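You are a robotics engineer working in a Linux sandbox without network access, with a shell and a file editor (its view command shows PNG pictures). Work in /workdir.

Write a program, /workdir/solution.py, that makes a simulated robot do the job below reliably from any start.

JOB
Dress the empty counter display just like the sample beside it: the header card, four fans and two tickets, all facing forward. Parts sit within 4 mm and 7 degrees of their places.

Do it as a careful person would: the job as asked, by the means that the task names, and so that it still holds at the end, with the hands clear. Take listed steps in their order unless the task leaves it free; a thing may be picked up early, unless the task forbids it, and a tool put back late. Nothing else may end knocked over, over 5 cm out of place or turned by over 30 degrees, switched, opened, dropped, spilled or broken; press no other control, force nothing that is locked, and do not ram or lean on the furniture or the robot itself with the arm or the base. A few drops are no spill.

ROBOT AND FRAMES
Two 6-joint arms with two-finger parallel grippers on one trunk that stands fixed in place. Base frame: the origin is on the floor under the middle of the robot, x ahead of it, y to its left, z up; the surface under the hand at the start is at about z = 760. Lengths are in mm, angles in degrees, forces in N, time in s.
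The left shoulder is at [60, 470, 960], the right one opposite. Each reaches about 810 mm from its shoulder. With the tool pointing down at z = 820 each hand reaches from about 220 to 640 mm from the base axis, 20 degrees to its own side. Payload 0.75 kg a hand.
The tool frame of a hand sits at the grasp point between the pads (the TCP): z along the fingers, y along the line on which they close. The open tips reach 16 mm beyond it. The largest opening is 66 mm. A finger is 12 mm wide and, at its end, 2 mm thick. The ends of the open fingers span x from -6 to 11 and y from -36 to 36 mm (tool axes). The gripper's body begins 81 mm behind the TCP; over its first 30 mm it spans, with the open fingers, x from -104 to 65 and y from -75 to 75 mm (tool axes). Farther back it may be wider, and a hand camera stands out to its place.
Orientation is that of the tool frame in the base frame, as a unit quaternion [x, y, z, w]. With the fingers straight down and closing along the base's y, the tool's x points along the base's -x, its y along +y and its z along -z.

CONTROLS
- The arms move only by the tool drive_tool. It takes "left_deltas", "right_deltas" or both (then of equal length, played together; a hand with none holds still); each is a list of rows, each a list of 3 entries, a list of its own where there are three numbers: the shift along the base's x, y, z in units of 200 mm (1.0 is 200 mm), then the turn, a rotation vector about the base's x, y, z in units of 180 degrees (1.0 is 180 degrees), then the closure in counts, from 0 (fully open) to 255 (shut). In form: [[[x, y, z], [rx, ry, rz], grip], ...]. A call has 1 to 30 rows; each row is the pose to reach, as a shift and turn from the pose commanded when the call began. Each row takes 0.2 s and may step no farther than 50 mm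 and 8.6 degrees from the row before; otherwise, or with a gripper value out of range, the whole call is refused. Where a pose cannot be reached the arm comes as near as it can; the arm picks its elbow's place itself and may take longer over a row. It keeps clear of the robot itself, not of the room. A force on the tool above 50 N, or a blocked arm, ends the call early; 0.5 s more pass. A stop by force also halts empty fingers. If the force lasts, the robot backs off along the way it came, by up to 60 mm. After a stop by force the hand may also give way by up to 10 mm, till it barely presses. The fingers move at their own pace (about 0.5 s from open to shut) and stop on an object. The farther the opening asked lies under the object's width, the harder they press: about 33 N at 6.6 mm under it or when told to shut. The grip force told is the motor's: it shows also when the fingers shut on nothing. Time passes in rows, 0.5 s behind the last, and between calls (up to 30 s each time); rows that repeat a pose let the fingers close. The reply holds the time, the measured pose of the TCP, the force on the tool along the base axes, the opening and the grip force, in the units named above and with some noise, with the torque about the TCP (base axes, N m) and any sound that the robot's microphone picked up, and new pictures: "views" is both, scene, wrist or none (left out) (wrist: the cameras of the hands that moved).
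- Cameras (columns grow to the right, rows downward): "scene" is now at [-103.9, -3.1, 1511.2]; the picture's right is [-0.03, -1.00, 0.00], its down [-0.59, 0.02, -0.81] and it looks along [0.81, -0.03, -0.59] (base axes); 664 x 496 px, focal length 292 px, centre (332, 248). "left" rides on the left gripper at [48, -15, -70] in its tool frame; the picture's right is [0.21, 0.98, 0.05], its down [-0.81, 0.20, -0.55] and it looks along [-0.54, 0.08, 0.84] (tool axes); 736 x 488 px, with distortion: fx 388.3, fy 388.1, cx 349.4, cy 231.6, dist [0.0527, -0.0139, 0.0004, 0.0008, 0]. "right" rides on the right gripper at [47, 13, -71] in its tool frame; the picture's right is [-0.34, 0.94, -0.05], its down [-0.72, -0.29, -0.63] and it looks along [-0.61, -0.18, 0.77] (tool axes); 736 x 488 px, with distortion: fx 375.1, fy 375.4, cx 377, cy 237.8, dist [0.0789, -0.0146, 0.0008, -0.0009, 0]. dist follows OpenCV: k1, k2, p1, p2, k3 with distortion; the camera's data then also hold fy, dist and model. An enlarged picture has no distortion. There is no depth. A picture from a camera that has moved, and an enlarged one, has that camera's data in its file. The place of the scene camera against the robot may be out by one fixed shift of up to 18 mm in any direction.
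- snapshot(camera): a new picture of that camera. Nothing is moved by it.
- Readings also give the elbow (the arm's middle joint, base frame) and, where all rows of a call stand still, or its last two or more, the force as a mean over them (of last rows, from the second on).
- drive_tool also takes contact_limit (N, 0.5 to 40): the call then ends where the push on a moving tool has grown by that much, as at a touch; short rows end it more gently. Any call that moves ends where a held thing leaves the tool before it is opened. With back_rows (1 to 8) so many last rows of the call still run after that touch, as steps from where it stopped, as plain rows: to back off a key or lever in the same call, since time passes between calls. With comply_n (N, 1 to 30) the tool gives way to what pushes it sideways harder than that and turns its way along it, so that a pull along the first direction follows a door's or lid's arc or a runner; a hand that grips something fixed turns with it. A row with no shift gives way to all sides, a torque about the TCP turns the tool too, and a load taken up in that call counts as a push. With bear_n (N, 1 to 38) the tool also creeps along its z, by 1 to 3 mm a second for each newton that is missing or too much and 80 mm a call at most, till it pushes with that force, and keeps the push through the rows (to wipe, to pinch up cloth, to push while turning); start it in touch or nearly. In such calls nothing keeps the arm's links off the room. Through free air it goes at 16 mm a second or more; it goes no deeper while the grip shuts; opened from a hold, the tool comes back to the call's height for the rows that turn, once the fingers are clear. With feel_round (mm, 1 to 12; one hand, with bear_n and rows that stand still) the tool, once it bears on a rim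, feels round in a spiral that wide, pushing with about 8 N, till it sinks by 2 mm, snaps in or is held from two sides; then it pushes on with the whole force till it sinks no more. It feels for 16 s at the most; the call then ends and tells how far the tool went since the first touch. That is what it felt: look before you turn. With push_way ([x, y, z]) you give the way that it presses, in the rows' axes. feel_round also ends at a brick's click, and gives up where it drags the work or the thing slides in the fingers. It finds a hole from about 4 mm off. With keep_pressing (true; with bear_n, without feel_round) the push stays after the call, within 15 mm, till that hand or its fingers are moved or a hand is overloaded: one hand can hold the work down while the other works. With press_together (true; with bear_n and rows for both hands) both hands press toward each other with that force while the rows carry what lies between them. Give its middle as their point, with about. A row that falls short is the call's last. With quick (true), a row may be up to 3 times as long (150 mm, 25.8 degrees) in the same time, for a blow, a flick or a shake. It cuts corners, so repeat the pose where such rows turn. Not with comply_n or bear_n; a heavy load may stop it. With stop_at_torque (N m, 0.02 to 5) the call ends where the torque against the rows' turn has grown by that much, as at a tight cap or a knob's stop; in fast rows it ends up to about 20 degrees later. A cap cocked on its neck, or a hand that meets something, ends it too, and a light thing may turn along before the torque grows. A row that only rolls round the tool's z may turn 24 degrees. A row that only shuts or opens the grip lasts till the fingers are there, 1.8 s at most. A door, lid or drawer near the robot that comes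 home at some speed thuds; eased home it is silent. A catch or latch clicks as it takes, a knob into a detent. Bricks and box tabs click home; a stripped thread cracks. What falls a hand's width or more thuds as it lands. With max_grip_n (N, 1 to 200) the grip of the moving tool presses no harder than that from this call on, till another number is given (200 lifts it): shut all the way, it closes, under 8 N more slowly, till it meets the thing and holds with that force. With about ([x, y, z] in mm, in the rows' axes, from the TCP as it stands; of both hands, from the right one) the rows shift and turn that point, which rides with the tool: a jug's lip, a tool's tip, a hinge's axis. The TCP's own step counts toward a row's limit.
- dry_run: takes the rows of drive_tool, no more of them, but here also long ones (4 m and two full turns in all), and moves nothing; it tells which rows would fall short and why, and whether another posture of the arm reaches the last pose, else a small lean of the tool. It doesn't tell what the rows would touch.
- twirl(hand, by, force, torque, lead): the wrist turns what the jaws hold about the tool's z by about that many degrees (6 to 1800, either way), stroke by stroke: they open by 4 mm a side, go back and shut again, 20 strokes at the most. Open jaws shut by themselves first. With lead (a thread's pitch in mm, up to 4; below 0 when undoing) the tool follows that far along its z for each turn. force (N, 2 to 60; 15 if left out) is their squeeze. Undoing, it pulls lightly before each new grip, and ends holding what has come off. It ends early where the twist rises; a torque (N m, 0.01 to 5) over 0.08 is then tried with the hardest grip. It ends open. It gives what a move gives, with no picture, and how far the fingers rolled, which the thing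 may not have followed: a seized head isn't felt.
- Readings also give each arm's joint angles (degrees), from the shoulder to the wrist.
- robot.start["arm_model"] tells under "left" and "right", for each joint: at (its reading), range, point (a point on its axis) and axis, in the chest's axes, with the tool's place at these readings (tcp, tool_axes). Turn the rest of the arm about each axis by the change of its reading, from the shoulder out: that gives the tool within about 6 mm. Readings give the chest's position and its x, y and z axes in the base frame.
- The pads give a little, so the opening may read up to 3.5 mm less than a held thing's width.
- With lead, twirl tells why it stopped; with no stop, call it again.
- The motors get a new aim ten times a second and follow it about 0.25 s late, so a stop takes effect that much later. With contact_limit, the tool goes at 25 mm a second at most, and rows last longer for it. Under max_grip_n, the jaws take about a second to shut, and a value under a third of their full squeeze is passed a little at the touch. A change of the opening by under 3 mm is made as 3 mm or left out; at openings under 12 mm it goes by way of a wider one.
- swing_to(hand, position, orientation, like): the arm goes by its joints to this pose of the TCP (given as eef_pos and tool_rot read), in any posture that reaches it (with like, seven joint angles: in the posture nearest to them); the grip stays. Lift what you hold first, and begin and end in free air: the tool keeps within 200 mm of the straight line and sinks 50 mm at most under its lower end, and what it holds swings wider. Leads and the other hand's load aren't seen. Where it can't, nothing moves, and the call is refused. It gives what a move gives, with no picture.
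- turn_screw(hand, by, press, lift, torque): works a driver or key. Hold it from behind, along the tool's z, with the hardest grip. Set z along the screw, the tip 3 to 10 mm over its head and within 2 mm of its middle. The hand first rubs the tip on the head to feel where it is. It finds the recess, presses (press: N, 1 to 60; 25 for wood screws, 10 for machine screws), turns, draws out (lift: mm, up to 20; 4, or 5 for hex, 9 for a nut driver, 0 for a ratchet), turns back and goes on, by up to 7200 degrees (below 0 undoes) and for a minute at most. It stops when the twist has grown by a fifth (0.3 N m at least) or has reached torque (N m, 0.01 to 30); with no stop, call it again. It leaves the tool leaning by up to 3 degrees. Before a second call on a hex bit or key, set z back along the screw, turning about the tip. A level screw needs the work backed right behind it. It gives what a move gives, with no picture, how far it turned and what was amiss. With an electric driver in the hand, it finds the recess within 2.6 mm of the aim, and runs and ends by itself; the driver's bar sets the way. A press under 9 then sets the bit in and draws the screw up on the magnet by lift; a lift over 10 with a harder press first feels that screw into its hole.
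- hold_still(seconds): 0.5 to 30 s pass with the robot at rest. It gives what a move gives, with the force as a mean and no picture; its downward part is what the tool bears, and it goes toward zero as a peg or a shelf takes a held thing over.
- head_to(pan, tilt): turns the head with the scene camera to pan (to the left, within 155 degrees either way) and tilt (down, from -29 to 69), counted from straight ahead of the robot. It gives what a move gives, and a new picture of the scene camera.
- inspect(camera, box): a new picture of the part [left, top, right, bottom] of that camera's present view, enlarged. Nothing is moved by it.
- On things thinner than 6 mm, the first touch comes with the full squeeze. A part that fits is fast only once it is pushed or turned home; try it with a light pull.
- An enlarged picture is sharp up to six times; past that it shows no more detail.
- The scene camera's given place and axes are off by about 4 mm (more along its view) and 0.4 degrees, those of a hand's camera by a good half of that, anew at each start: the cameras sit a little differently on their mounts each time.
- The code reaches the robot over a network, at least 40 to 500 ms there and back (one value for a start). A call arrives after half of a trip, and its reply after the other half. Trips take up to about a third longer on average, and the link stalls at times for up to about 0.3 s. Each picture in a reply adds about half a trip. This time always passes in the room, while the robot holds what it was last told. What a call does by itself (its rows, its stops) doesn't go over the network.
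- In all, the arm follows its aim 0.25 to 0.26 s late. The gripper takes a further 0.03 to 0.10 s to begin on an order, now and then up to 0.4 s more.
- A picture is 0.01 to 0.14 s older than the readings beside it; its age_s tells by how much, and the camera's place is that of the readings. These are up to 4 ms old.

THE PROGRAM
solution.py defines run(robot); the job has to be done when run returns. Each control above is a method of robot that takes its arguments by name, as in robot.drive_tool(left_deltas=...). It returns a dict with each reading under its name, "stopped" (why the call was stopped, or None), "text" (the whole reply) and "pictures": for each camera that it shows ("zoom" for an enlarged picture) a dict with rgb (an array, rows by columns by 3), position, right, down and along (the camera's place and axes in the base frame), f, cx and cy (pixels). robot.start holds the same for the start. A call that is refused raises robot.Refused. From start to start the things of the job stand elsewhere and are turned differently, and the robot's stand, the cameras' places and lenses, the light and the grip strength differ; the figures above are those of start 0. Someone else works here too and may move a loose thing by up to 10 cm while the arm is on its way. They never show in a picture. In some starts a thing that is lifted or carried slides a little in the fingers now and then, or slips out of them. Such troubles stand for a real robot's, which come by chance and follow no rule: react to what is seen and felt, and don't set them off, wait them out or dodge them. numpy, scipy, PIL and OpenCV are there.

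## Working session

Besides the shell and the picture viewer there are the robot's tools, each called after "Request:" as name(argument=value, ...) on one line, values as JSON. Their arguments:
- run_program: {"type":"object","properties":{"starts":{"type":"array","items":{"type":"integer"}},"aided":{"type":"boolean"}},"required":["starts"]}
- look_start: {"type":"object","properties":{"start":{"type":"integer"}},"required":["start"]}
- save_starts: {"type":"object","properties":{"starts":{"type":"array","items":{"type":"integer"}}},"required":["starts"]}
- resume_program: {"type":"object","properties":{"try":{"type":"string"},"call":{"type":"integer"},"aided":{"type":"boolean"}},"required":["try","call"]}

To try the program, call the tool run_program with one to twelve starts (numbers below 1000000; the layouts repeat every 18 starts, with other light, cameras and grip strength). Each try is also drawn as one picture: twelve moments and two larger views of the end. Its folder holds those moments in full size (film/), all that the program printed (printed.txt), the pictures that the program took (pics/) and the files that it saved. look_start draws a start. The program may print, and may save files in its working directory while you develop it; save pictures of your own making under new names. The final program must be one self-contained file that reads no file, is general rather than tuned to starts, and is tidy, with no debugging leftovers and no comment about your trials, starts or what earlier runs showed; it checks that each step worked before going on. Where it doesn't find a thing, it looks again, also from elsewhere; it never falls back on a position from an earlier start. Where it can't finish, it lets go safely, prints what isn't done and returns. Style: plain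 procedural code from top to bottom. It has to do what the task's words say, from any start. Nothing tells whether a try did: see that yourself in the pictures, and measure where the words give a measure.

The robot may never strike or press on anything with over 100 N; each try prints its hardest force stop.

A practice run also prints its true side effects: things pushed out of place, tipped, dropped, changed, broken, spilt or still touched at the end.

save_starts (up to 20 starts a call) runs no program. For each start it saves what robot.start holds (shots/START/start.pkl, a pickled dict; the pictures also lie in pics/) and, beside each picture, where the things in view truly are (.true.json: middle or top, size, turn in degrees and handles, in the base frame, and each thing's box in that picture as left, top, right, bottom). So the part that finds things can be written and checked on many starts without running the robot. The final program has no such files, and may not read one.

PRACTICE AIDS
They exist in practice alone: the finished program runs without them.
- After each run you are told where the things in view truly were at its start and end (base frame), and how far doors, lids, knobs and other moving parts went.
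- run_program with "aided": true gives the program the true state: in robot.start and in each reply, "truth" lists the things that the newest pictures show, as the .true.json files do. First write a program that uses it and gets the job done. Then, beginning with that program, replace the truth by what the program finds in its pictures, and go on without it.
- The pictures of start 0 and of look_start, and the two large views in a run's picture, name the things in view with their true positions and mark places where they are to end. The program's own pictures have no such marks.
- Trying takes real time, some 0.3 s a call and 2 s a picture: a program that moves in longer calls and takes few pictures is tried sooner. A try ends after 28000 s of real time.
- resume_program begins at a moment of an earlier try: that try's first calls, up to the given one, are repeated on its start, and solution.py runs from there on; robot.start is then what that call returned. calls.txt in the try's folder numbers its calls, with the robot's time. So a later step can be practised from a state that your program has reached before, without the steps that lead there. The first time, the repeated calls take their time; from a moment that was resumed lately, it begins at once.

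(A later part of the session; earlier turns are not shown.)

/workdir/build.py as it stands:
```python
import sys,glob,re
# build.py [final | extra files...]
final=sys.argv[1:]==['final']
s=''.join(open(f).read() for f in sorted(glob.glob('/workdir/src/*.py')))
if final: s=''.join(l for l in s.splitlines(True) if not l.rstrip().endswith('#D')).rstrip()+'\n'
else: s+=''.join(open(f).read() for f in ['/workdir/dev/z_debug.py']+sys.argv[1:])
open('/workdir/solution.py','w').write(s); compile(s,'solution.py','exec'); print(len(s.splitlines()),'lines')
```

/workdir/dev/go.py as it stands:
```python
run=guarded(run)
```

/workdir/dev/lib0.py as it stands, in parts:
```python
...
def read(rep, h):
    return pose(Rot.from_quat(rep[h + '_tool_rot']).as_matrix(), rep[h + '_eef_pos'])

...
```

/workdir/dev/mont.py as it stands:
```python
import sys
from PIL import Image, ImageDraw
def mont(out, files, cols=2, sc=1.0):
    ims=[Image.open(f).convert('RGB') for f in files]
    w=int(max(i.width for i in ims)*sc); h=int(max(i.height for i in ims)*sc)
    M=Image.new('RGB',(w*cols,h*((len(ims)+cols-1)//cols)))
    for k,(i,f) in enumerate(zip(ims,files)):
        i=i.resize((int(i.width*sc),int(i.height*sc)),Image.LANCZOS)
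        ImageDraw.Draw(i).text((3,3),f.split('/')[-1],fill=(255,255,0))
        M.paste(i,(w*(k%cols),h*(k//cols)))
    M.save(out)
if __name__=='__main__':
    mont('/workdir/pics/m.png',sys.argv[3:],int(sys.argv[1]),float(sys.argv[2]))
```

Request:
run_program(starts=[1,2,3,11,12,15], aided=true)

```text
start 1: the program ran to its end; ended at 225 s after 111 calls; force stops 0; side effects: none; picture: runs/028_start1/film.png
truly, at the start (base frame, mm): display plinth middle [469.0, 183.0, 772.0], turned -67.0 degrees; header card middle [582.0, -82.0, 879.0], turned -86.0 degrees; display fan middle [430.0, -140.0, 777.0], turned -85.0 degrees; display fan middle [331.0, 47.0, 777.0], turned -68.0 degrees; display fan middle [279.0, 482.0, 777.0], turned -66.0 degrees; display fan middle [307.0, 268.0, 777.0], turned -87.0 degrees; shelf ticket middle [507.0, -136.0, 783.0], turned -86.0 degrees; shelf ticket middle [501.0, -37.0, 783.0], turned -86.0 degrees; card rest middle [542.0, -84.0, 769.0], turned -86.0 degrees; trim strip middle [658.0, 236.0, 767.0], turned 125.0 degrees; trim strip middle [662.0, 307.0, 766.0], turned 135.0 degrees; trim strip middle [653.0, 373.0, 767.0], turned 90.0 degrees; trim strip middle [626.0, 429.0, 770.0], turned 133.0 degrees; trim strip middle [682.0, 186.0, 769.0], turned 120.0 degrees; trim strip middle [687.0, 276.0, 763.0], turned 132.0 degrees; trim strip middle [682.0, 357.0, 770.0], turned 96.0 degrees
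truly, at the end (base frame, mm): display plinth middle [469.0, 183.0, 772.0], turned -67.0 degrees; header card middle [582.0, -85.0, 879.0], turned -86.0 degrees; display fan middle [430.0, -140.0, 777.0], turned -85.0 degrees; display fan middle [331.0, 47.0, 777.0], turned -68.0 degrees; display fan middle [279.0, 482.0, 777.0], turned -66.0 degrees; display fan middle [307.0, 268.0, 777.0], turned -87.0 degrees; shelf ticket middle [511.0, -144.0, 775.0], turned -30.0 degrees; shelf ticket middle [465.0, -81.0, 759.0], turned 134.0 degrees; carton flap middle [320.0, 701.0, 971.0], turned to 125.0 degrees (shut 0.0, open 150.0); carton flap middle [314.0, 856.0, 971.0], turned to 125.0 degrees (shut 0.0, open 150.0); fan carton middle [347.0, 745.0, 847.0], turned 147.0 degrees
truly, parts that move: carton flap turns from 0 (shut) to 150 (open) degrees: 125 at the start, 125 to 125 on the way, 125 at the end; carton flap turns from 0 (shut) to 150 (open) degrees: 125 at the start, 125 to 125 on the way, 125 at the end; carton flap turns from 0 (shut) to 150 (open) degrees: 125 at the start, 125 to 125 on the way, 125 at the end
Not done: card, fan 1, fan 2, fan 3, fan 4, ticket 1, ticket 2.

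start 2: the program ran to its end; ended at 225 s after 115 calls; force stops 0; side effects: none; picture: runs/028_start2/film.png
truly, at the start (base frame, mm): display plinth middle [494.0, -72.0, 787.0], turned -99.0 degrees; header card middle [548.0, -379.0, 892.0], turned -99.0 degrees; display fan middle [314.0, -387.0, 792.0], turned -99.0 degrees; display fan middle [413.0, 266.0, 792.0], turned 73.0 degrees; display fan middle [391.0, 45.0, 792.0], turned -100.0 degrees; display fan middle [357.0, -175.0, 792.0], turned 107.0 degrees; shelf ticket middle [465.0, -415.0, 798.0], turned -99.0 degrees; shelf ticket middle [480.0, -319.0, 798.0], turned -99.0 degrees; card rest middle [509.0, -373.0, 784.0], turned -99.0 degrees
truly, at the end (base frame, mm): display plinth middle [494.0, -72.0, 787.0], turned -99.0 degrees; header card middle [542.0, -375.0, 892.0], turned -99.0 degrees; display fan middle [314.0, -387.0, 792.0], turned -99.0 degrees; display fan middle [413.0, 266.0, 792.0], turned 73.0 degrees; display fan middle [391.0, 45.0, 792.0], turned -100.0 degrees; display fan middle [357.0, -175.0, 792.0], turned 107.0 degrees; shelf ticket middle [437.0, -417.0, 780.0], turned -92.0 degrees; shelf ticket middle [398.0, -307.0, 769.0], turned -96.0 degrees; carton flap middle [552.0, 619.0, 987.0], turned to 125.0 degrees (shut 0.0, open 150.0); carton flap middle [572.0, 455.0, 987.0], turned to 125.0 degrees (shut 0.0, open 150.0); carton flap middle [557.0, 719.0, 987.0], turned to 125.0 degrees (shut 0.0, open 150.0)
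truly, parts that move: carton flap turns from 0 (shut) to 150 (open) degrees: 125 at the start, 125 to 125 on the way, 125 at the end; carton flap turns from 0 (shut) to 150 (open) degrees: 125 at the start, 125 to 125 on the way, 125 at the end; carton flap turns from 0 (shut) to 150 (open) degrees: 125 at the start, 125 to 125 on the way, 125 at the end; carton flap turns from 0 (shut) to 150 (open) degrees: 125 at the start, 125 to 125 on the way, 125 at the end
Not done: card, fan 1, fan 2, fan 3, fan 4, ticket 1, ticket 2.

start 3: the program ran to its end; ended at 223 s after 112 calls; force stops 0; side effects: none; picture: runs/028_start3/film.png
truly, at the start (base frame, mm): display plinth middle [477.0, -28.0, 782.0], turned -103.0 degrees; header card middle [549.0, -349.0, 896.0], turned -86.0 degrees; display fan middle [329.0, -142.0, 787.0], turned -98.0 degrees; display fan middle [372.0, 77.0, 787.0], turned 103.0 degrees; display fan middle [363.0, 316.0, 787.0], turned -66.0 degrees; display fan middle [364.0, -352.0, 787.0], turned 111.0 degrees; shelf ticket middle [469.0, -407.0, 794.0], turned -86.0 degrees; shelf ticket middle [462.0, -301.0, 794.0], turned -86.0 degrees; card rest middle [506.0, -351.0, 779.0], turned -86.0 degrees; trim strip middle [683.0, -158.0, 775.0], turned -139.0 degrees; trim strip middle [677.0, -94.0, 778.0], turned 108.0 degrees; trim strip middle [717.0, -131.0, 773.0], turned 81.0 degrees; trim strip middle [729.0, -156.0, 773.0], turned 135.0 degrees; trim strip middle [716.0, -114.0, 774.0], turned 117.0 degrees; trim strip middle [732.0, -77.0, 775.0], turned 133.0 degrees
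truly, at the end (base frame, mm): display plinth middle [477.0, -28.0, 782.0], turned -103.0 degrees; header card middle [552.0, -346.0, 896.0], turned -86.0 degrees; display fan middle [329.0, -142.0, 787.0], turned -98.0 degrees; display fan middle [372.0, 77.0, 787.0], turned 103.0 degrees; display fan middle [363.0, 316.0, 787.0], turned -66.0 degrees; display fan middle [364.0, -352.0, 787.0], turned 111.0 degrees; shelf ticket middle [469.0, -407.0, 794.0], turned -86.0 degrees; shelf ticket middle [422.0, -302.0, 768.0], turned -103.0 degrees; carton flap middle [398.0, 520.0, 980.0], turned to 125.0 degrees (shut 0.0, open 150.0); carton flap middle [455.0, 646.0, 980.0], turned to 125.0 degrees (shut 0.0, open 150.0); carton flap middle [450.0, 746.0, 980.0], turned to 125.0 degrees (shut 0.0, open 150.0); fan carton middle [441.0, 548.0, 856.0], turned 123.0 degrees; fan carton middle [503.0, 665.0, 856.0], turned 111.0 degrees
truly, parts that move: carton flap turns from 0 (shut) to 150 (open) degrees: 125 at the start, 125 to 125 on the way, 125 at the end; carton flap turns from 0 (shut) to 150 (open) degrees: 125 at the start, 125 to 125 on the way, 125 at the end; carton flap turns from 0 (shut) to 150 (open) degrees: 125 at the start, 125 to 125 on the way, 125 at the end; carton flap turns from 0 (shut) to 150 (open) degrees: 125 at the start, 125 to 125 on the way, 125 at the end
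Not done: card, fan 1, fan 2, fan 3, fan 4, ticket 1, ticket 2.

start 11: the program ran to its end; ended at 225 s after 99 calls; force stops 0; side effects: none; picture: runs/028_start11/film.png
truly, at the start (base frame, mm): display plinth middle [518.0, -5.0, 772.0], turned -92.0 degrees; header card middle [546.0, -289.0, 874.0], turned -100.0 degrees; display fan middle [381.0, -279.0, 777.0], turned -113.0 degrees; display fan middle [413.0, 137.0, 777.0], turned -113.0 degrees; display fan middle [399.0, 369.0, 777.0], turned -75.0 degrees; display fan middle [360.0, -55.0, 777.0], turned -96.0 degrees; shelf ticket middle [477.0, -322.0, 783.0], turned -102.0 degrees; shelf ticket middle [497.0, -230.0, 783.0], turned -102.0 degrees; card rest middle [522.0, -284.0, 769.0], turned -102.0 degrees
truly, at the end (base frame, mm): display plinth middle [518.0, -5.0, 772.0], turned -92.0 degrees; header card middle [603.0, -325.0, 779.0], turned -96.0 degrees; display fan middle [381.0, -279.0, 777.0], turned -113.0 degrees; display fan middle [413.0, 137.0, 777.0], turned -113.0 degrees; display fan middle [399.0, 369.0, 777.0], turned -75.0 degrees; display fan middle [360.0, -55.0, 777.0], turned -96.0 degrees; shelf ticket middle [451.0, -315.0, 760.0], turned -99.0 degrees; shelf ticket middle [471.0, -271.0, 769.0], turned 97.0 degrees; carton flap middle [572.0, 567.0, 972.0], turned to 125.0 degrees (shut 0.0, open 150.0); carton flap middle [556.0, 693.0, 972.0], turned to 125.0 degrees (shut 0.0, open 150.0)
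truly, parts that move: carton flap turns from 0 (shut) to 150 (open) degrees: 125 at the start, 125 to 125 on the way, 125 at the end; carton flap turns from 0 (shut) to 150 (open) degrees: 125 at the start, 125 to 125 on the way, 125 at the end; carton flap turns from 0 (shut) to 150 (open) degrees: 125 at the start, 125 to 125 on the way, 125 at the end; carton flap turns from 0 (shut) to 150 (open) degrees: 125 at the start, 125 to 125 on the way, 125 at the end
Not done: card, fan 1, fan 2, fan 3, fan 4, ticket 1, ticket 2.

start 12: the program ran to its end; ended at 226 s after 111 calls; force stops 0; side effects: none; picture: runs/028_start12/film.png
truly, at the start (base frame, mm): display plinth middle [524.0, -4.0, 786.0], turned -104.0 degrees; header card middle [520.0, -302.0, 891.0], turned -88.0 degrees; display fan middle [310.0, -281.0, 791.0], turned 70.0 degrees; display fan middle [390.0, 138.0, 791.0], turned 81.0 degrees; display fan middle [367.0, -94.0, 791.0], turned -113.0 degrees; display fan middle [448.0, 364.0, 791.0], turned -125.0 degrees; shelf ticket middle [445.0, -353.0, 797.0], turned -88.0 degrees; shelf ticket middle [442.0, -256.0, 797.0], turned -88.0 degrees; card rest middle [481.0, -303.0, 783.0], turned -88.0 degrees
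truly, at the end (base frame, mm): display plinth middle [524.0, -4.0, 786.0], turned -104.0 degrees; header card middle [522.0, -292.0, 891.0], turned -88.0 degrees; display fan middle [310.0, -281.0, 791.0], turned 70.0 degrees; display fan middle [390.0, 138.0, 791.0], turned 81.0 degrees; display fan middle [367.0, -94.0, 791.0], turned -113.0 degrees; display fan middle [448.0, 364.0, 791.0], turned -125.0 degrees; shelf ticket middle [401.0, -368.0, 768.0], turned -61.0 degrees; shelf ticket middle [479.0, -257.0, 778.0], turned 115.0 degrees; carton flap middle [497.0, 581.0, 986.0], turned to 125.0 degrees (shut 0.0, open 150.0); carton flap middle [571.0, 697.0, 986.0], turned to 125.0 degrees (shut 0.0, open 150.0)
truly, parts that move: carton flap turns from 0 (shut) to 150 (open) degrees: 125 at the start, 125 to 125 on the way, 125 at the end; carton flap turns from 0 (shut) to 150 (open) degrees: 125 at the start, 125 to 125 on the way, 125 at the end; carton flap turns from 0 (shut) to 150 (open) degrees: 125 at the start, 125 to 125 on the way, 125 at the end; carton flap turns from 0 (shut) to 150 (open) degrees: 125 at the start, 125 to 125 on the way, 125 at the end
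Not done: card, fan 1, fan 2, fan 3, fan 4, ticket 1, ticket 2.

start 15: the program ran to its end; ended at 280 s after 111 calls; force stops 0; side effects: none; picture: runs/028_start15/film.png
truly, at the start (base frame, mm): display plinth middle [535.0, 99.0, 778.0], turned -94.0 degrees; header card middle [550.0, -239.0, 891.0], turned -89.0 degrees; display fan middle [344.0, -264.0, 783.0], turned -103.0 degrees; display fan middle [375.0, 431.0, 783.0], turned -93.0 degrees; display fan middle [374.0, 218.0, 783.0], turned -82.0 degrees; display fan middle [354.0, 7.0, 783.0], turned -92.0 degrees; shelf ticket middle [469.0, -293.0, 789.0], turned -89.0 degrees; shelf ticket middle [467.0, -188.0, 789.0], turned -89.0 degrees; card rest middle [508.0, -240.0, 775.0], turned -89.0 degrees; trim strip middle [720.0, 140.0, 772.0], turned 118.0 degrees; trim strip middle [736.0, 103.0, 768.0], turned 115.0 degrees; trim strip middle [758.0, 182.0, 775.0], turned 78.0 degrees; trim strip middle [763.0, 141.0, 771.0], turned 84.0 degrees; trim strip middle [761.0, 206.0, 773.0], turned 144.0 degrees; trim strip middle [740.0, -2.0, 770.0], turned 111.0 degrees; trim strip middle [765.0, 188.0, 766.0], turned 141.0 degrees
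truly, at the end (base frame, mm): display plinth middle [535.0, 99.0, 778.0], turned -94.0 degrees; header card middle [548.0, -243.0, 891.0], turned -89.0 degrees; display fan middle [344.0, -264.0, 783.0], turned -103.0 degrees; display fan middle [375.0, 431.0, 783.0], turned -93.0 degrees; display fan middle [374.0, 218.0, 783.0], turned -82.0 degrees; display fan middle [354.0, 7.0, 783.0], turned -92.0 degrees; shelf ticket middle [471.0, -294.0, 790.0], turned -89.0 degrees; shelf ticket middle [431.0, -233.0, 779.0], turned 63.0 degrees; carton flap middle [550.0, 660.0, 976.0], turned to 125.0 degrees (shut 0.0, open 150.0)
truly, parts that move: carton flap turns from 0 (shut) to 150 (open) degrees: 125 at the start, 125 to 125 on the way, 125 at the end; carton flap turns from 0 (shut) to 150 (open) degrees: 125 at the start, 125 to 125 on the way, 125 at the end; carton flap turns from 0 (shut) to 150 (open) degrees: 125 at the start, 125 to 125 on the way, 125 at the end; carton flap turns from 0 (shut) to 150 (open) degrees: 125 at the start, 125 to 125 on the way, 125 at the end
Not done: card, fan 1, fan 2, fan 3, fan 4, ticket 1, ticket 2.
```

```bash
cd /workdir && python3 dev/mont.py 3 0.9 runs/028_start*/fallen_t.png; tail -1 runs/028_start11/truth.txt | python3 -c "
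import json,sys
for t in json.loads(sys.stdin.read())[1]:
    if 'ticket' in t['name'] or 'header' in t['name']: print(t)"
```

```text
{'name': 'header card', 'centre': [603.0, -325.0, 779.0], 'size': [227.0, 4.0, 222.0], 'yaw': -96.0, 'tilt': 102, 'foot_top_z': [750.0, 807.0]}
{'name': 'shelf ticket', 'centre': [451.0, -315.0, 760.0], 'size': [43.0, 2.0, 40.0], 'yaw': -99.0, 'tilt': 107, 'foot_top_z': [753.0, 767.0]}
{'name': 'shelf ticket', 'centre': [471.0, -271.0, 769.0], 'size': [43.0, 2.0, 40.0], 'yaw': 97.0, 'tilt': 120, 'foot_top_z': [753.0, 784.0]}
```

View /workdir/pics/m.png

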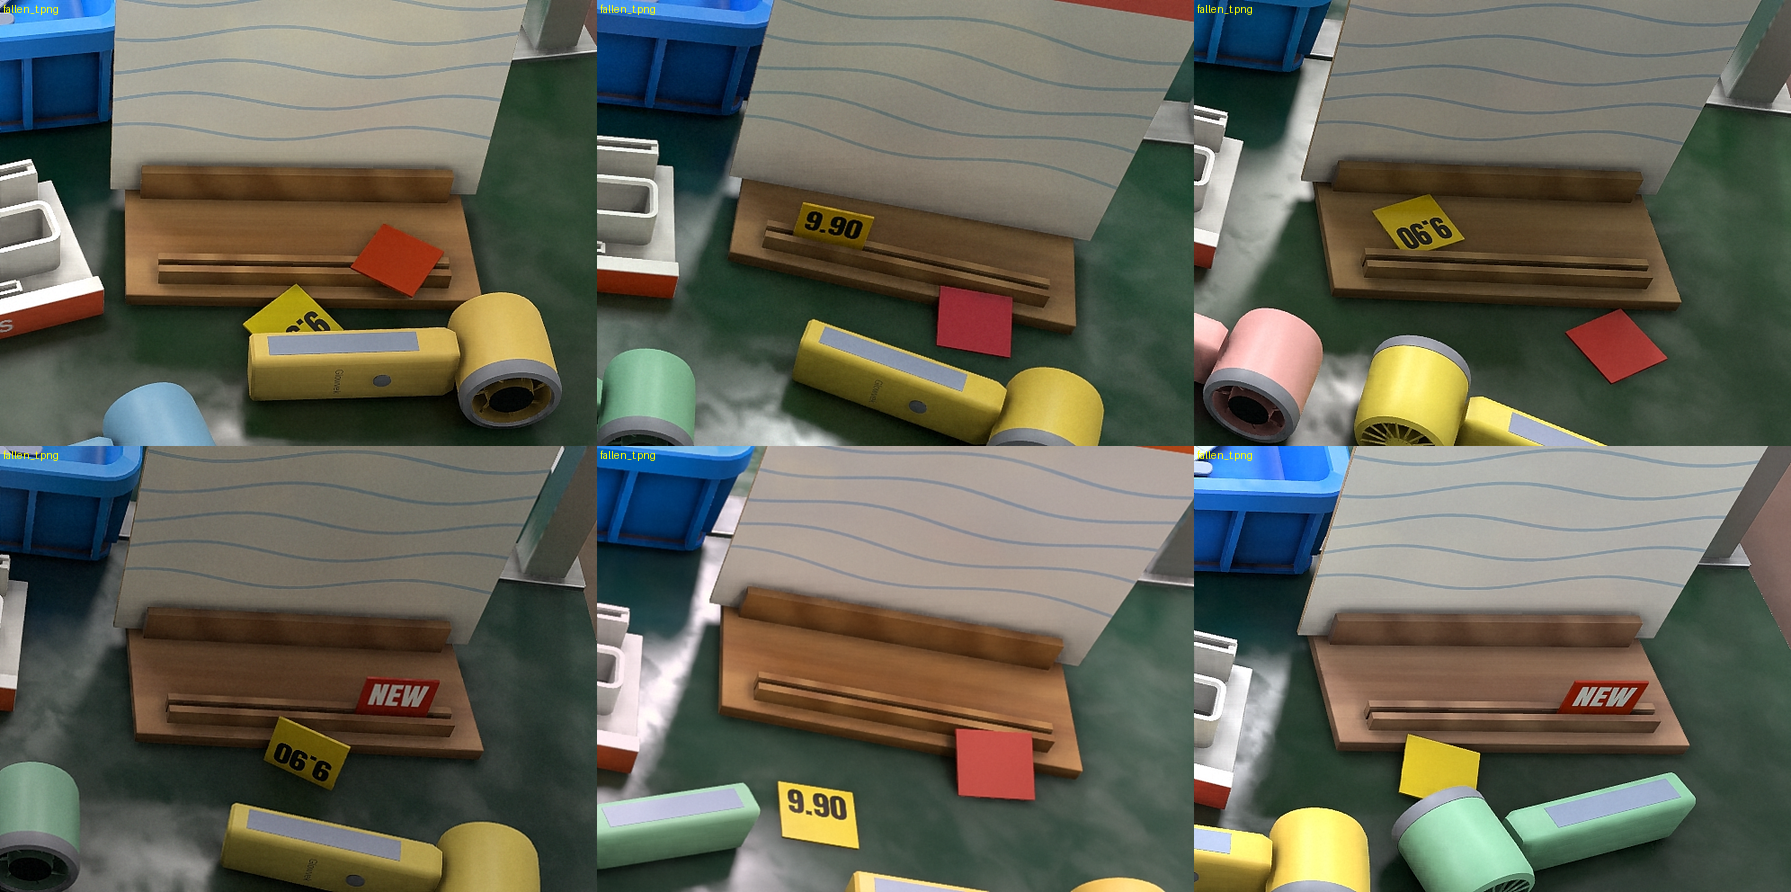

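```bash
cd /workdir && python3 build.py dev/go.py; rm -rf runs/01[2-9]_start*/k0*.pkl
```

```text
1967 lines
```

Request:
run_program(starts=[199,200,201,203,204,206,208,209,210,211,213,214])

```text
start 199: the program ran to its end; ended at 797 s after 424 calls; force stops 0; side effects: none; picture: runs/029_start199/film.png
truly, at the start (base frame, mm): display plinth middle [469.0, 183.0, 772.0], turned -67.0 degrees; header card middle [582.0, -82.0, 879.0], turned -86.0 degrees; display fan middle [430.0, -140.0, 777.0], turned -85.0 degrees; display fan middle [331.0, 47.0, 777.0], turned -68.0 degrees; display fan middle [279.0, 482.0, 777.0], turned -66.0 degrees; display fan middle [307.0, 269.0, 777.0], turned -87.0 degrees; shelf ticket middle [507.0, -136.0, 783.0], turned -86.0 degrees; shelf ticket middle [501.0, -37.0, 783.0], turned -86.0 degrees; card rest middle [542.0, -84.0, 769.0], turned -86.0 degrees; carton flap middle [319.0, 701.0, 971.0], turned to 125.0 degrees (shut 0.0, open 150.0)
truly, at the end (base frame, mm): display plinth middle [468.0, 184.0, 772.0], turned -68.0 degrees; header card middle [512.0, 203.0, 881.0], turned -68.0 degrees; display fan middle [428.0, 273.0, 850.0], turned -68.0 degrees; display fan middle [453.0, 214.0, 850.0], turned -66.0 degrees; display fan middle [478.0, 154.0, 850.0], turned -67.0 degrees; display fan middle [502.0, 92.0, 850.0], turned -67.0 degrees; shelf ticket middle [409.0, 231.0, 785.0], turned -68.0 degrees; shelf ticket middle [459.0, 110.0, 785.0], turned -68.0 degrees; carton flap middle [319.0, 701.0, 971.0], turned to 125.0 degrees (shut 0.0, open 150.0); carton flap middle [314.0, 856.0, 971.0], turned to 125.0 degrees (shut 0.0, open 150.0); fan carton middle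 [347.0, 745.0, 847.0], turned 147.0 degrees
truly, parts that move: carton flap turns from 0 (shut) to 150 (open) degrees: 125 at the start, 125 to 125 on the way, 125 at the end; carton flap turns from 0 (shut) to 150 (open) degrees: 125 at the start, 125 to 125 on the way, 125 at the end; carton flap turns from 0 (shut) to 150 (open) degrees: 125 at the start, 125 to 125 on the way, 125 at the end; carton flap turns from 0 (shut) to 150 (open) degrees: 125 at the start, 125 to 125 on the way, 125 at the end
The display is dressed.

start 200: the program ran to its end; ended at 987 s after 477 calls; force stops 0; side effects: none; picture: runs/029_start200/film.png
truly, at the start (base frame, mm): display plinth middle [494.0, -72.0, 787.0], turned -99.0 degrees; header card middle [548.0, -379.0, 892.0], turned -99.0 degrees; display fan middle [314.0, -387.0, 792.0], turned -99.0 degrees; display fan middle [413.0, 266.0, 792.0], turned 73.0 degrees; display fan middle [391.0, 45.0, 792.0], turned -100.0 degrees; display fan middle [357.0, -175.0, 792.0], turned 107.0 degrees; shelf ticket middle [465.0, -415.0, 798.0], turned -99.0 degrees; shelf ticket middle [480.0, -319.0, 798.0], turned -99.0 degrees; card rest middle [509.0, -373.0, 784.0], turned -99.0 degrees
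truly, at the end (base frame, mm): display plinth middle [494.0, -72.0, 787.0], turned -99.0 degrees; header card middle [535.0, -78.0, 894.0], turned -99.0 degrees; display fan middle [506.0, 24.0, 864.0], turned -98.0 degrees; display fan middle [496.0, -39.0, 864.0], turned -99.0 degrees; display fan middle [486.0, -104.0, 864.0], turned -99.0 degrees; display fan middle [476.0, -166.0, 864.0], turned -99.0 degrees; shelf ticket middle [468.0, -3.0, 800.0], turned -99.0 degrees; shelf ticket middle [448.0, -130.0, 800.0], turned -98.0 degrees; carton flap middle [552.0, 619.0, 987.0], turned to 125.0 degrees (shut 0.0, open 150.0); carton flap middle [572.0, 455.0, 987.0], turned to 125.0 degrees (shut 0.0, open 150.0); carton flap middle [557.0, 719.0, 987.0], turned to 125.0 degrees (shut 0.0, open 150.0)
truly, parts that move: carton flap turns from 0 (shut) to 150 (open) degrees: 125 at the start, 125 to 125 on the way, 125 at the end; carton flap turns from 0 (shut) to 150 (open) degrees: 125 at the start, 125 to 125 on the way, 125 at the end; carton flap turns from 0 (shut) to 150 (open) degrees: 125 at the start, 125 to 125 on the way, 125 at the end; carton flap turns from 0 (shut) to 150 (open) degrees: 125 at the start, 125 to 125 on the way, 125 at the end
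The display is dressed.

start 201: the program ran to its end; ended at 907 s after 487 calls; force stops 0; side effects: none; picture: runs/029_start201/film.png
truly, at the start (base frame, mm): display plinth middle [477.0, -28.0, 782.0], turned -103.0 degrees; header card middle [549.0, -348.0, 896.0], turned -86.0 degrees; display fan middle [329.0, -142.0, 787.0], turned -98.0 degrees; display fan middle [372.0, 77.0, 787.0], turned 103.0 degrees; display fan middle [363.0, 316.0, 787.0], turned -66.0 degrees; display fan middle [364.0, -352.0, 787.0], turned 111.0 degrees; shelf ticket middle [469.0, -407.0, 794.0], turned -86.0 degrees; shelf ticket middle [462.0, -301.0, 794.0], turned -86.0 degrees; card rest middle [506.0, -351.0, 779.0], turned -86.0 degrees
truly, at the end (base frame, mm): display plinth middle [477.0, -28.0, 782.0], turned -103.0 degrees; header card middle [520.0, -37.0, 898.0], turned -103.0 degrees; display fan middle [496.0, 75.0, 866.0], turned -103.0 degrees; display fan middle [481.0, 7.0, 866.0], turned -103.0 degrees; display fan middle [465.0, -61.0, 866.0], turned -103.0 degrees; display fan middle [449.0, -129.0, 866.0], turned -103.0 degrees; shelf ticket middle [453.0, 50.0, 796.0], turned -103.0 degrees; shelf ticket middle [421.0, -87.0, 796.0], turned -103.0 degrees; carton flap middle [398.0, 520.0, 980.0], turned to 125.0 degrees (shut 0.0, open 150.0); carton flap middle [455.0, 646.0, 980.0], turned to 125.0 degrees (shut 0.0, open 150.0); carton flap middle [449.0, 746.0, 980.0], turned to 125.0 degrees (shut 0.0, open 150.0); fan carton middle [441.0, 548.0, 856.0], turned 123.0 degrees
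truly, parts that move: carton flap turns from 0 (shut) to 150 (open) degrees: 125 at the start, 125 to 125 on the way, 125 at the end; carton flap turns from 0 (shut) to 150 (open) degrees: 125 at the start, 125 to 125 on the way, 125 at the end; carton flap turns from 0 (shut) to 150 (open) degrees: 125 at the start, 125 to 125 on the way, 125 at the end; carton flap turns from 0 (shut) to 150 (open) degrees: 125 at the start, 125 to 125 on the way, 125 at the end
Setback: stopped in row 6 (right hand): the held thing left the tool; the commanded pose is now the measured one.
The display is dressed.

start 203: the program ran to its end; ended at 987 s after 518 calls; force stops 0; side effects: none; picture: runs/029_start203/film.png
truly, at the start (base frame, mm): display plinth middle [587.0, 196.0, 784.0], turned -72.0 degrees; header card middle [629.0, -92.0, 886.0], turned -80.0 degrees; display fan middle [437.0, 12.0, 789.0], turned -87.0 degrees; display fan middle [464.0, 254.0, 789.0], turned -83.0 degrees; display fan middle [453.0, -187.0, 789.0], turned -84.0 degrees; display fan middle [440.0, 462.0, 789.0], turned -81.0 degrees; shelf ticket middle [564.0, -152.0, 795.0], turned -80.0 degrees; shelf ticket middle [547.0, -59.0, 795.0], turned -80.0 degrees; card rest middle [591.0, -99.0, 781.0], turned -80.0 degrees
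truly, at the end (base frame, mm): display plinth middle [588.0, 196.0, 784.0], turned -72.0 degrees; header card middle [628.0, 209.0, 888.0], turned -72.0 degrees; display fan middle [556.0, 284.0, 859.0], turned -72.0 degrees; display fan middle [575.0, 225.0, 859.0], turned -74.0 degrees; display fan middle [594.0, 165.0, 859.0], turned -72.0 degrees; display fan middle [614.0, 105.0, 859.0], turned -72.0 degrees; shelf ticket middle [534.0, 245.0, 796.0], turned -72.0 degrees; shelf ticket middle [573.0, 125.0, 796.0], turned -73.0 degrees; carton flap middle [451.0, 738.0, 984.0], turned to 125.0 degrees (shut 0.0, open 150.0); carton flap middle [508.0, 809.0, 984.0], turned to 125.0 degrees (shut 0.0, open 150.0)
truly, parts that move: carton flap turns from 0 (shut) to 150 (open) degrees: 125 at the start, 125 to 125 on the way, 125 at the end; carton flap turns from 0 (shut) to 150 (open) degrees: 125 at the start, 125 to 125 on the way, 125 at the end; carton flap turns from 0 (shut) to 150 (open) degrees: 125 at the start, 125 to 125 on the way, 125 at the end; carton flap turns from 0 (shut) to 150 (open) degrees: 125 at the start, 125 to 125 on the way, 125 at the end
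The display is dressed.

start 204: the program ran to its end; ended at 1068 s after 636 calls; force stops 0; side effects: none; picture: runs/029_start204/film.png
truly, at the start (base frame, mm): display plinth middle [516.0, 167.0, 789.0], turned -77.0 degrees; header card middle [571.0, -183.0, 900.0], turned -77.0 degrees; display fan middle [350.0, 256.0, 794.0], turned 103.0 degrees; display fan middle [367.0, -183.0, 794.0], turned -88.0 degrees; display fan middle [350.0, 26.0, 794.0], turned 87.0 degrees; display fan middle [301.0, 471.0, 794.0], turned -79.0 degrees; shelf ticket middle [504.0, -251.0, 801.0], turned -77.0 degrees; shelf ticket middle [481.0, -151.0, 801.0], turned -77.0 degrees; card rest middle [531.0, -192.0, 786.0], turned -77.0 degrees; trim strip middle [725.0, 287.0, 787.0], turned 88.0 degrees; trim strip middle [724.0, 311.0, 784.0], turned 153.0 degrees
truly, at the end (base frame, mm): display plinth middle [517.0, 166.0, 789.0], turned -77.0 degrees; header card middle [562.0, 176.0, 902.0], turned -77.0 degrees; display fan middle [490.0, 265.0, 870.0], turned -77.0 degrees; display fan middle [506.0, 199.0, 870.0], turned -77.0 degrees; display fan middle [521.0, 132.0, 870.0], turned -76.0 degrees; display fan middle [536.0, 66.0, 870.0], turned -76.0 degrees; shelf ticket middle [465.0, 223.0, 803.0], turned -77.0 degrees; shelf ticket middle [495.0, 92.0, 803.0], turned -77.0 degrees; carton flap middle [436.0, 711.0, 988.0], turned to 125.0 degrees (shut 0.0, open 150.0); carton flap middle [429.0, 830.0, 988.0], turned to 125.0 degrees (shut 0.0, open 150.0)
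truly, parts that move: carton flap turns from 0 (shut) to 150 (open) degrees: 125 at the start, 125 to 125 on the way, 125 at the end; carton flap turns from 0 (shut) to 150 (open) degrees: 125 at the start, 125 to 125 on the way, 125 at the end; carton flap turns from 0 (shut) to 150 (open) degrees: 125 at the start, 125 to 125 on the way, 125 at the end
Setback: the fan 3 does not go into its seat.
The display is dressed.

start 206: the program ran to its end; ended at 1068 s after 561 calls; force stops 0; side effects: none; picture: runs/029_start206/film.png
truly, at the start (base frame, mm): display plinth middle [560.0, 140.0, 778.0], turned -93.0 degrees; header card middle [671.0, -199.0, 892.0], turned -89.0 degrees; display fan middle [429.0, 421.0, 783.0], turned -107.0 degrees; display fan middle [426.0, 208.0, 783.0], turned -93.0 degrees; display fan middle [476.0, -229.0, 783.0], turned -82.0 degrees; display fan middle [435.0, -12.0, 783.0], turned -93.0 degrees; shelf ticket middle [588.0, -254.0, 789.0], turned -89.0 degrees; shelf ticket middle [586.0, -147.0, 789.0], turned -89.0 degrees
truly, at the end (base frame, mm): display plinth middle [539.0, 105.0, 778.0], turned -98.0 degrees; header card middle [589.0, 97.0, 894.0], turned -98.0 degrees; display fan middle [550.0, 210.0, 862.0], turned -98.0 degrees; display fan middle [540.0, 140.0, 862.0], turned -98.0 degrees; display fan middle [532.0, 71.0, 862.0], turned -98.0 degrees; display fan middle [521.0, 1.0, 862.0], turned -97.0 degrees; shelf ticket middle [508.0, 179.0, 791.0], turned -97.0 degrees; shelf ticket middle [490.0, 39.0, 791.0], turned -98.0 degrees; carton flap middle [459.0, 783.0, 975.0], turned to 125.0 degrees (shut 0.0, open 150.0); carton flap middle [537.0, 695.0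, 975.0], turned to 125.0 degrees (shut 0.0, open 150.0)
truly, parts that move: carton flap turns from 0 (shut) to 150 (open) degrees: 125 at the start, 125 to 125 on the way, 125 at the end; carton flap turns from 0 (shut) to 150 (open) degrees: 125 at the start, 125 to 125 on the way, 125 at the end; carton flap turns from 0 (shut) to 150 (open) degrees: 125 at the start, 125 to 125 on the way, 125 at the end; carton flap turns from 0 (shut) to 150 (open) degrees: 125 at the start, 125 to 125 on the way, 125 at the end
The display is dressed.

start 208: the program ran to its end; ended at 913 s after 526 calls; force stops 0; side effects: none; picture: runs/029_start208/film.png
truly, at the start (base frame, mm): display plinth middle [514.0, 161.0, 778.0], turned -88.0 degrees; header card middle [556.0, -133.0, 886.0], turned -80.0 degrees; display fan middle [400.0, 88.0, 783.0], turned -99.0 degrees; display fan middle [310.0, 285.0, 783.0], turned -86.0 degrees; display fan middle [340.0, -107.0, 783.0], turned 95.0 degrees; display fan middle [324.0, 511.0, 783.0], turned 122.0 degrees; shelf ticket middle [486.0, -196.0, 789.0], turned -80.0 degrees; shelf ticket middle [469.0, -97.0, 789.0], turned -80.0 degrees; card rest middle [516.0, -140.0, 775.0], turned -80.0 degrees
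truly, at the end (base frame, mm): display plinth middle [514.0, 160.0, 778.0], turned -88.0 degrees; header card middle [557.0, 163.0, 888.0], turned -88.0 degrees; display fan middle [507.0, 260.0, 857.0], turned -89.0 degrees; display fan middle [510.0, 193.0, 857.0], turned -88.0 degrees; display fan middle [512.0, 127.0, 857.0], turned -86.0 degrees; display fan middle [515.0, 60.0, 857.0], turned -88.0 degrees; shelf ticket middle [473.0, 225.0, 791.0], turned -88.0 degrees; shelf ticket middle [479.0, 92.0, 791.0], turned -88.0 degrees; carton flap middle [368.0, 747.0, 976.0], turned to 125.0 degrees (shut 0.0, open 150.0); carton flap middle [421.0, 871.0, 976.0], turned to 125.0 degrees (shut 0.0, open 150.0); fan carton middle [416.0, 767.0, 852.0], turned 113.0 degrees
truly, parts that move: carton flap turns from 0 (shut) to 150 (open) degrees: 125 at the start, 125 to 125 on the way, 125 at the end; carton flap turns from 0 (shut) to 150 (open) degrees: 125 at the start, 125 to 125 on the way, 125 at the end; carton flap turns from 0 (shut) to 150 (open) degrees: 125 at the start, 125 to 125 on the way, 125 at the end; carton flap turns from 0 (shut) to 150 (open) degrees: 125 at the start, 125 to 125 on the way, 125 at the end
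Setback: stopped in row 4 (left hand): the held thing left the tool; the commanded pose is now the measured one.
The display is dressed.

start 209: the program ran to its end; ended at 808 s after 489 calls; force stops 0; side effects: none; picture: runs/029_start209/film.png
truly, at the start (base frame, mm): display plinth middle [518.0, -6.0, 772.0], turned -92.0 degrees; header card middle [547.0, -289.0, 874.0], turned -100.0 degrees; display fan middle [380.0, -279.0, 777.0], turned -113.0 degrees; display fan middle [413.0, 137.0, 777.0], turned -113.0 degrees; display fan middle [400.0, 369.0, 777.0], turned -75.0 degrees; display fan middle [360.0, -55.0, 777.0], turned -96.0 degrees; shelf ticket middle [477.0, -322.0, 783.0], turned -102.0 degrees; shelf ticket middle [497.0, -230.0, 783.0], turned -102.0 degrees; card rest middle [522.0, -284.0, 769.0], turned -102.0 degrees
truly, at the end (base frame, mm): display plinth middle [518.0, -3.0, 772.0], turned -92.0 degrees; header card middle [563.0, -5.0, 876.0], turned -92.0 degrees; display fan middle [518.0, 91.0, 847.0], turned -92.0 degrees; display fan middle [516.0, 28.0, 847.0], turned -92.0 degrees; display fan middle [513.0, -34.0, 847.0], turned -92.0 degrees; display fan middle [511.0, -96.0, 847.0], turned -92.0 degrees; shelf ticket middle [485.0, 60.0, 785.0], turned -92.0 degrees; shelf ticket middle [480.0, -63.0, 785.0], turned -92.0 degrees; carton flap middle [572.0, 567.0, 972.0], turned to 125.0 degrees (shut 0.0, open 150.0); carton flap middle [556.0, 693.0, 972.0], turned to 125.0 degrees (shut 0.0, open 150.0)
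truly, parts that move: carton flap turns from 0 (shut) to 150 (open) degrees: 125 at the start, 125 to 125 on the way, 125 at the end; carton flap turns from 0 (shut) to 150 (open) degrees: 125 at the start, 125 to 125 on the way, 125 at the end; carton flap turns from 0 (shut) to 150 (open) degrees: 125 at the start, 125 to 125 on the way, 125 at the end; carton flap turns from 0 (shut) to 150 (open) degrees: 125 at the start, 125 to 125 on the way, 125 at the end
The display is dressed.

start 210: the program ran to its end; ended at 881 s after 503 calls; force stops 0; side effects: none; picture: runs/029_start210/film.png
truly, at the start (base frame, mm): display plinth middle [524.0, -4.0, 786.0], turned -104.0 degrees; header card middle [520.0, -302.0, 891.0], turned -88.0 degrees; display fan middle [310.0, -281.0, 791.0], turned 70.0 degrees; display fan middle [390.0, 138.0, 791.0], turned 81.0 degrees; display fan middle [367.0, -94.0, 791.0], turned -113.0 degrees; display fan middle [448.0, 364.0, 791.0], turned -125.0 degrees; shelf ticket middle [445.0, -353.0, 797.0], turned -88.0 degrees; shelf ticket middle [442.0, -256.0, 797.0], turned -88.0 degrees; card rest middle [481.0, -303.0, 783.0], turned -88.0 degrees; trim strip middle [705.0, -124.0, 782.0], turned -145.0 degrees; trim strip middle [742.0, 26.0, 777.0], turned 113.0 degrees; trim strip middle [742.0, -84.0, 780.0], turned 110.0 degrees; trim strip middle [741.0, -102.0, 779.0], turned 74.0 degrees
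truly, at the end (base frame, mm): display plinth middle [525.0, -3.0, 786.0], turned -104.0 degrees; header card middle [566.0, -13.0, 893.0], turned -104.0 degrees; display fan middle [544.0, 92.0, 863.0], turned -104.0 degrees; display fan middle [529.0, 29.0, 863.0], turned -104.0 degrees; display fan middle [513.0, -34.0, 863.0], turned -102.0 degrees; display fan middle [498.0, -96.0, 863.0], turned -104.0 degrees; shelf ticket middle [504.0, 68.0, 799.0], turned -104.0 degrees; shelf ticket middle [474.0, -57.0, 799.0], turned -104.0 degrees; carton flap middle [497.0, 581.0, 986.0], turned to 125.0 degrees (shut 0.0, open 150.0); carton flap middle [571.0, 697.0, 986.0], turned to 125.0 degrees (shut 0.0, open 150.0)
truly, parts that move: carton flap turns from 0 (shut) to 150 (open) degrees: 125 at the start, 125 to 125 on the way, 125 at the end; carton flap turns from 0 (shut) to 150 (open) degrees: 125 at the start, 125 to 125 on the way, 125 at the end; carton flap turns from 0 (shut) to 150 (open) degrees: 125 at the start, 125 to 125 on the way, 125 at the end; carton flap turns from 0 (shut) to 150 (open) degrees: 125 at the start, 125 to 125 on the way, 125 at the end
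The display is dressed.

start 211: the program ran to its end; ended at 1060 s after 549 calls; force stops 0; side effects: none; picture: runs/029_start211/film.png
truly, at the start (base frame, mm): display plinth middle [563.0, -16.0, 779.0], turned -94.0 degrees; header card middle [569.0, -307.0, 887.0], turned -85.0 degrees; display fan middle [427.0, 123.0, 784.0], turned -69.0 degrees; display fan middle [433.0, 343.0, 784.0], turned 106.0 degrees; display fan middle [351.0, -305.0, 784.0], turned 93.0 degrees; display fan middle [393.0, -92.0, 784.0], turned -92.0 degrees; shelf ticket middle [495.0, -365.0, 790.0], turned -85.0 degrees; shelf ticket middle [485.0, -265.0, 790.0], turned -85.0 degrees; card rest middle [528.0, -311.0, 776.0], turned -85.0 degrees
truly, at the end (base frame, mm): display plinth middle [563.0, -16.0, 779.0], turned -94.0 degrees; header card middle [605.0, -18.0, 889.0], turned -94.0 degrees; display fan middle [566.0, 83.0, 858.0], turned -94.0 degrees; display fan middle [561.0, 17.0, 858.0], turned -94.0 degrees; display fan middle [556.0, -49.0, 858.0], turned -94.0 degrees; display fan middle [552.0, -114.0, 858.0], turned -93.0 degrees; shelf ticket middle [529.0, 52.0, 792.0], turned -94.0 degrees; shelf ticket middle [520.0, -80.0, 792.0], turned -94.0 degrees; carton flap middle [573.0, 666.0, 978.0], turned to 125.0 degrees (shut 0.0, open 150.0)
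truly, parts that move: carton flap turns from 0 (shut) to 150 (open) degrees: 125 at the start, 125 to 125 on the way, 125 at the end; carton flap turns from 0 (shut) to 150 (open) degrees: 125 at the start, 125 to 125 on the way, 125 at the end; carton flap turns from 0 (shut) to 150 (open) degrees: 125 at the start, 125 to 125 on the way, 125 at the end; carton flap turns from 0 (shut) to 150 (open) degrees: 125 at the start, 125 to 125 on the way, 125 at the end
Setback: the fan 2 is not where it was.
The display is dressed.

start 213: the program ran to its end; ended at 917 s after 523 calls; force stops 0; side effects: none; picture: runs/029_start213/film.png
truly, at the start (base frame, mm): display plinth middle [535.0, 99.0, 778.0], turned -94.0 degrees; header card middle [550.0, -239.0, 891.0], turned -89.0 degrees; display fan middle [344.0, -264.0, 783.0], turned -103.0 degrees; display fan middle [375.0, 431.0, 783.0], turned -93.0 degrees; display fan middle [374.0, 218.0, 783.0], turned -82.0 degrees; display fan middle [354.0, 7.0, 783.0], turned -92.0 degrees; shelf ticket middle [469.0, -293.0, 789.0], turned -89.0 degrees; shelf ticket middle [467.0, -188.0, 789.0], turned -89.0 degrees; card rest middle [508.0, -240.0, 775.0], turned -89.0 degrees; trim strip middle [702.0, -42.0, 772.0], turned -144.0 degrees
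truly, at the end (base frame, mm): display plinth middle [536.0, 99.0, 778.0], turned -94.0 degrees; header card middle [579.0, 97.0, 893.0], turned -94.0 degrees; display fan middle [539.0, 204.0, 861.0], turned -94.0 degrees; display fan middle [534.0, 135.0, 861.0], turned -94.0 degrees; display fan middle [530.0, 65.0, 861.0], turned -94.0 degrees; display fan middle [525.0, -4.0, 861.0], turned -94.0 degrees; shelf ticket middle [501.0, 171.0, 792.0], turned -94.0 degrees; shelf ticket middle [491.0, 33.0, 792.0], turned -94.0 degrees; carton flap middle [550.0, 660.0, 976.0], turned to 125.0 degrees (shut 0.0, open 150.0)
truly, parts that move: carton flap turns from 0 (shut) to 150 (open) degrees: 125 at the start, 125 to 125 on the way, 125 at the end; carton flap turns from 0 (shut) to 150 (open) degrees: 125 at the start, 125 to 125 on the way, 125 at the end; carton flap turns from 0 (shut) to 150 (open) degrees: 125 at the start, 125 to 125 on the way, 125 at the end; carton flap turns from 0 (shut) to 150 (open) degrees: 125 at the start, 125 to 125 on the way, 125 at the end
Setback: stopped in row 8 (right hand): the held thing left the tool; the commanded pose is now the measured one.
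The display is dressed.

start 214: the program ran to its end; ended at 1025 s after 590 calls; force stops 1, the hardest at 61 N; side effects: none; picture: runs/029_start214/film.png
truly, at the start (base frame, mm): display plinth middle [510.0, 15.0, 773.0], turned -72.0 degrees; header card middle [553.0, -274.0, 876.0], turned -80.0 degrees; display fan middle [273.0, 272.0, 777.0], turned 97.0 degrees; display fan middle [385.0, -189.0, 777.0], turned 97.0 degrees; display fan middle [390.0, -385.0, 777.0], turned -91.0 degrees; display fan middle [320.0, 88.0, 777.0], turned -62.0 degrees; shelf ticket middle [487.0, -334.0, 783.0], turned -80.0 degrees; shelf ticket middle [470.0, -240.0, 783.0], turned -80.0 degrees; card rest middle [514.0, -281.0, 770.0], turned -80.0 degrees; trim strip middle [739.0, -93.0, 766.0], turned 90.0 degrees; trim strip middle [754.0, -115.0, 767.0], turned 144.0 degrees; trim strip middle [736.0, -76.0, 767.0], turned 126.0 degrees
truly, at the end (base frame, mm): display plinth middle [511.0, 15.0, 773.0], turned -72.0 degrees; header card middle [551.0, 27.0, 877.0], turned -72.0 degrees; display fan middle [478.0, 103.0, 848.0], turned -72.0 degrees; display fan middle [497.0, 44.0, 848.0], turned -72.0 degrees; display fan middle [517.0, -17.0, 848.0], turned -73.0 degrees; display fan middle [537.0, -76.0, 848.0], turned -72.0 degrees; shelf ticket middle [457.0, 63.0, 785.0], turned -73.0 degrees; shelf ticket middle [496.0, -56.0, 785.0], turned -72.0 degrees; carton flap middle [361.0, 625.0, 973.0], turned to 125.0 degrees (shut 0.0, open 150.0); carton flap middle [341.0, 723.0, 973.0], turned to 125.0 degrees (shut 0.0, open 150.0); carton flap middle [458.0, 476.0, 973.0], turned to 125.0 degrees (shut 0.0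, open 150.0); fan carton middle [406.0, 651.0, 849.0], turned 120.0 degrees; fan carton middle [383.0, 754.0, 849.0], turned 126.0 degrees; fan carton middle [478.0, 524.0, 849.0], turned 157.0 degrees
truly, parts that move: carton flap turns from 0 (shut) to 150 (open) degrees: 125 at the start, 125 to 125 on the way, 125 at the end; carton flap turns from 0 (shut) to 150 (open) degrees: 125 at the start, 125 to 125 on the way, 125 at the end; carton flap turns from 0 (shut) to 150 (open) degrees: 125 at the start, 125 to 125 on the way, 125 at the end; carton flap turns from 0 (shut) to 150 (open) degrees: 125 at the start, 125 to 125 on the way, 125 at the end
Setback: stopped in row 9 (left hand): the force on the tool passed its limit at 61 N (the readings are from after the stop); the commanded pose is now the measured one.
The display is dressed.
```

```bash
cd /workdir && ls && wc -l src/* && dev/sb 029_start214 6 1; dev/sb 029_start204 6 1
```

```text
build.py
dev
pics
runs
shots
solution.py
src
start0
tab.py
  132 src/a_geometry.py
  130 src/b_shapes.py
  258 src/c_edges.py
   94 src/d_room.py
  225 src/e_motion.py
  162 src/f_sight.py
  190 src/g_survey.py
  235 src/h_plan.py
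  306 src/i_hands.py
   89 src/j_stock.py
   98 src/k_run.py
 1919 total
 883 #130 before [0.7 -1.23 -0.05 0.5 -0.01 0.1 ]
 885 #130 at [0.33 -0.1 -0.47 -0.11 0.12 0.14]
 886 #130 shut 37.8 37.8
 896 #130 fit r/f3 0.68(362) s/f3 0.87(346) | f3 0.75
 896 #131 hold right fan 3 37.8 [-0.16 0.43 -0.6 -0.1 1.47 -0.04]
 918 #131 STOP stopped in row 9 (left hand): the force on the tool passed its limit at 61 N (the readings are from after the stop); the commanded pose is now the measured
 918 #131 SETBACK stopped in row 9 (left hand): the force on the tool passed its limit at 61 N (the readings are from after the stop); the commanded pose is now the measu
 939 #131 fit | ph 0.77 f1 0.89 f2 0.70 f4 0.83 cd 0.82 t1 0.59 t2 1.00
 843 #122 fit l/f3 0.70(487) r/ph 0.86(382) r/f3 0.51(92) s/ph 0.76(169) s/f3 0.82(156) | f3 0.68 ph 0.81
 843 #123 watch [-0.88 -0.3 33.95 0.33 0.25 -0.12] [-0.15 0.1 0.2 0.06 -0.18 0.16]
 846 #123 line [0.79 -0.59 33.3 -0.04 -0.02 0.05]
 852 #123 in [2.33 -0.18 26.82 0.56 -0.11 -0.1 ]
 852 #123 fit l/f3 0.66(484) r/ph 0.85(363) r/f3 0.47(81) s/ph 0.78(189) s/f3 0.82(159) | f3 0.63 ph 0.80
 852 #124 watch [2.09 -0.4 27.14 0.55 -0.15 -0.06] [-0.17 0.08 0.15 -0.04 0.09 -0.06]
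 855 #124 SETBACK the fan 3 does not go into its seat
 871 #124 fit | ph 0.86 f2 0.74 f4 0.91 cd 1.00 t1 0.60 t2 0.93
```

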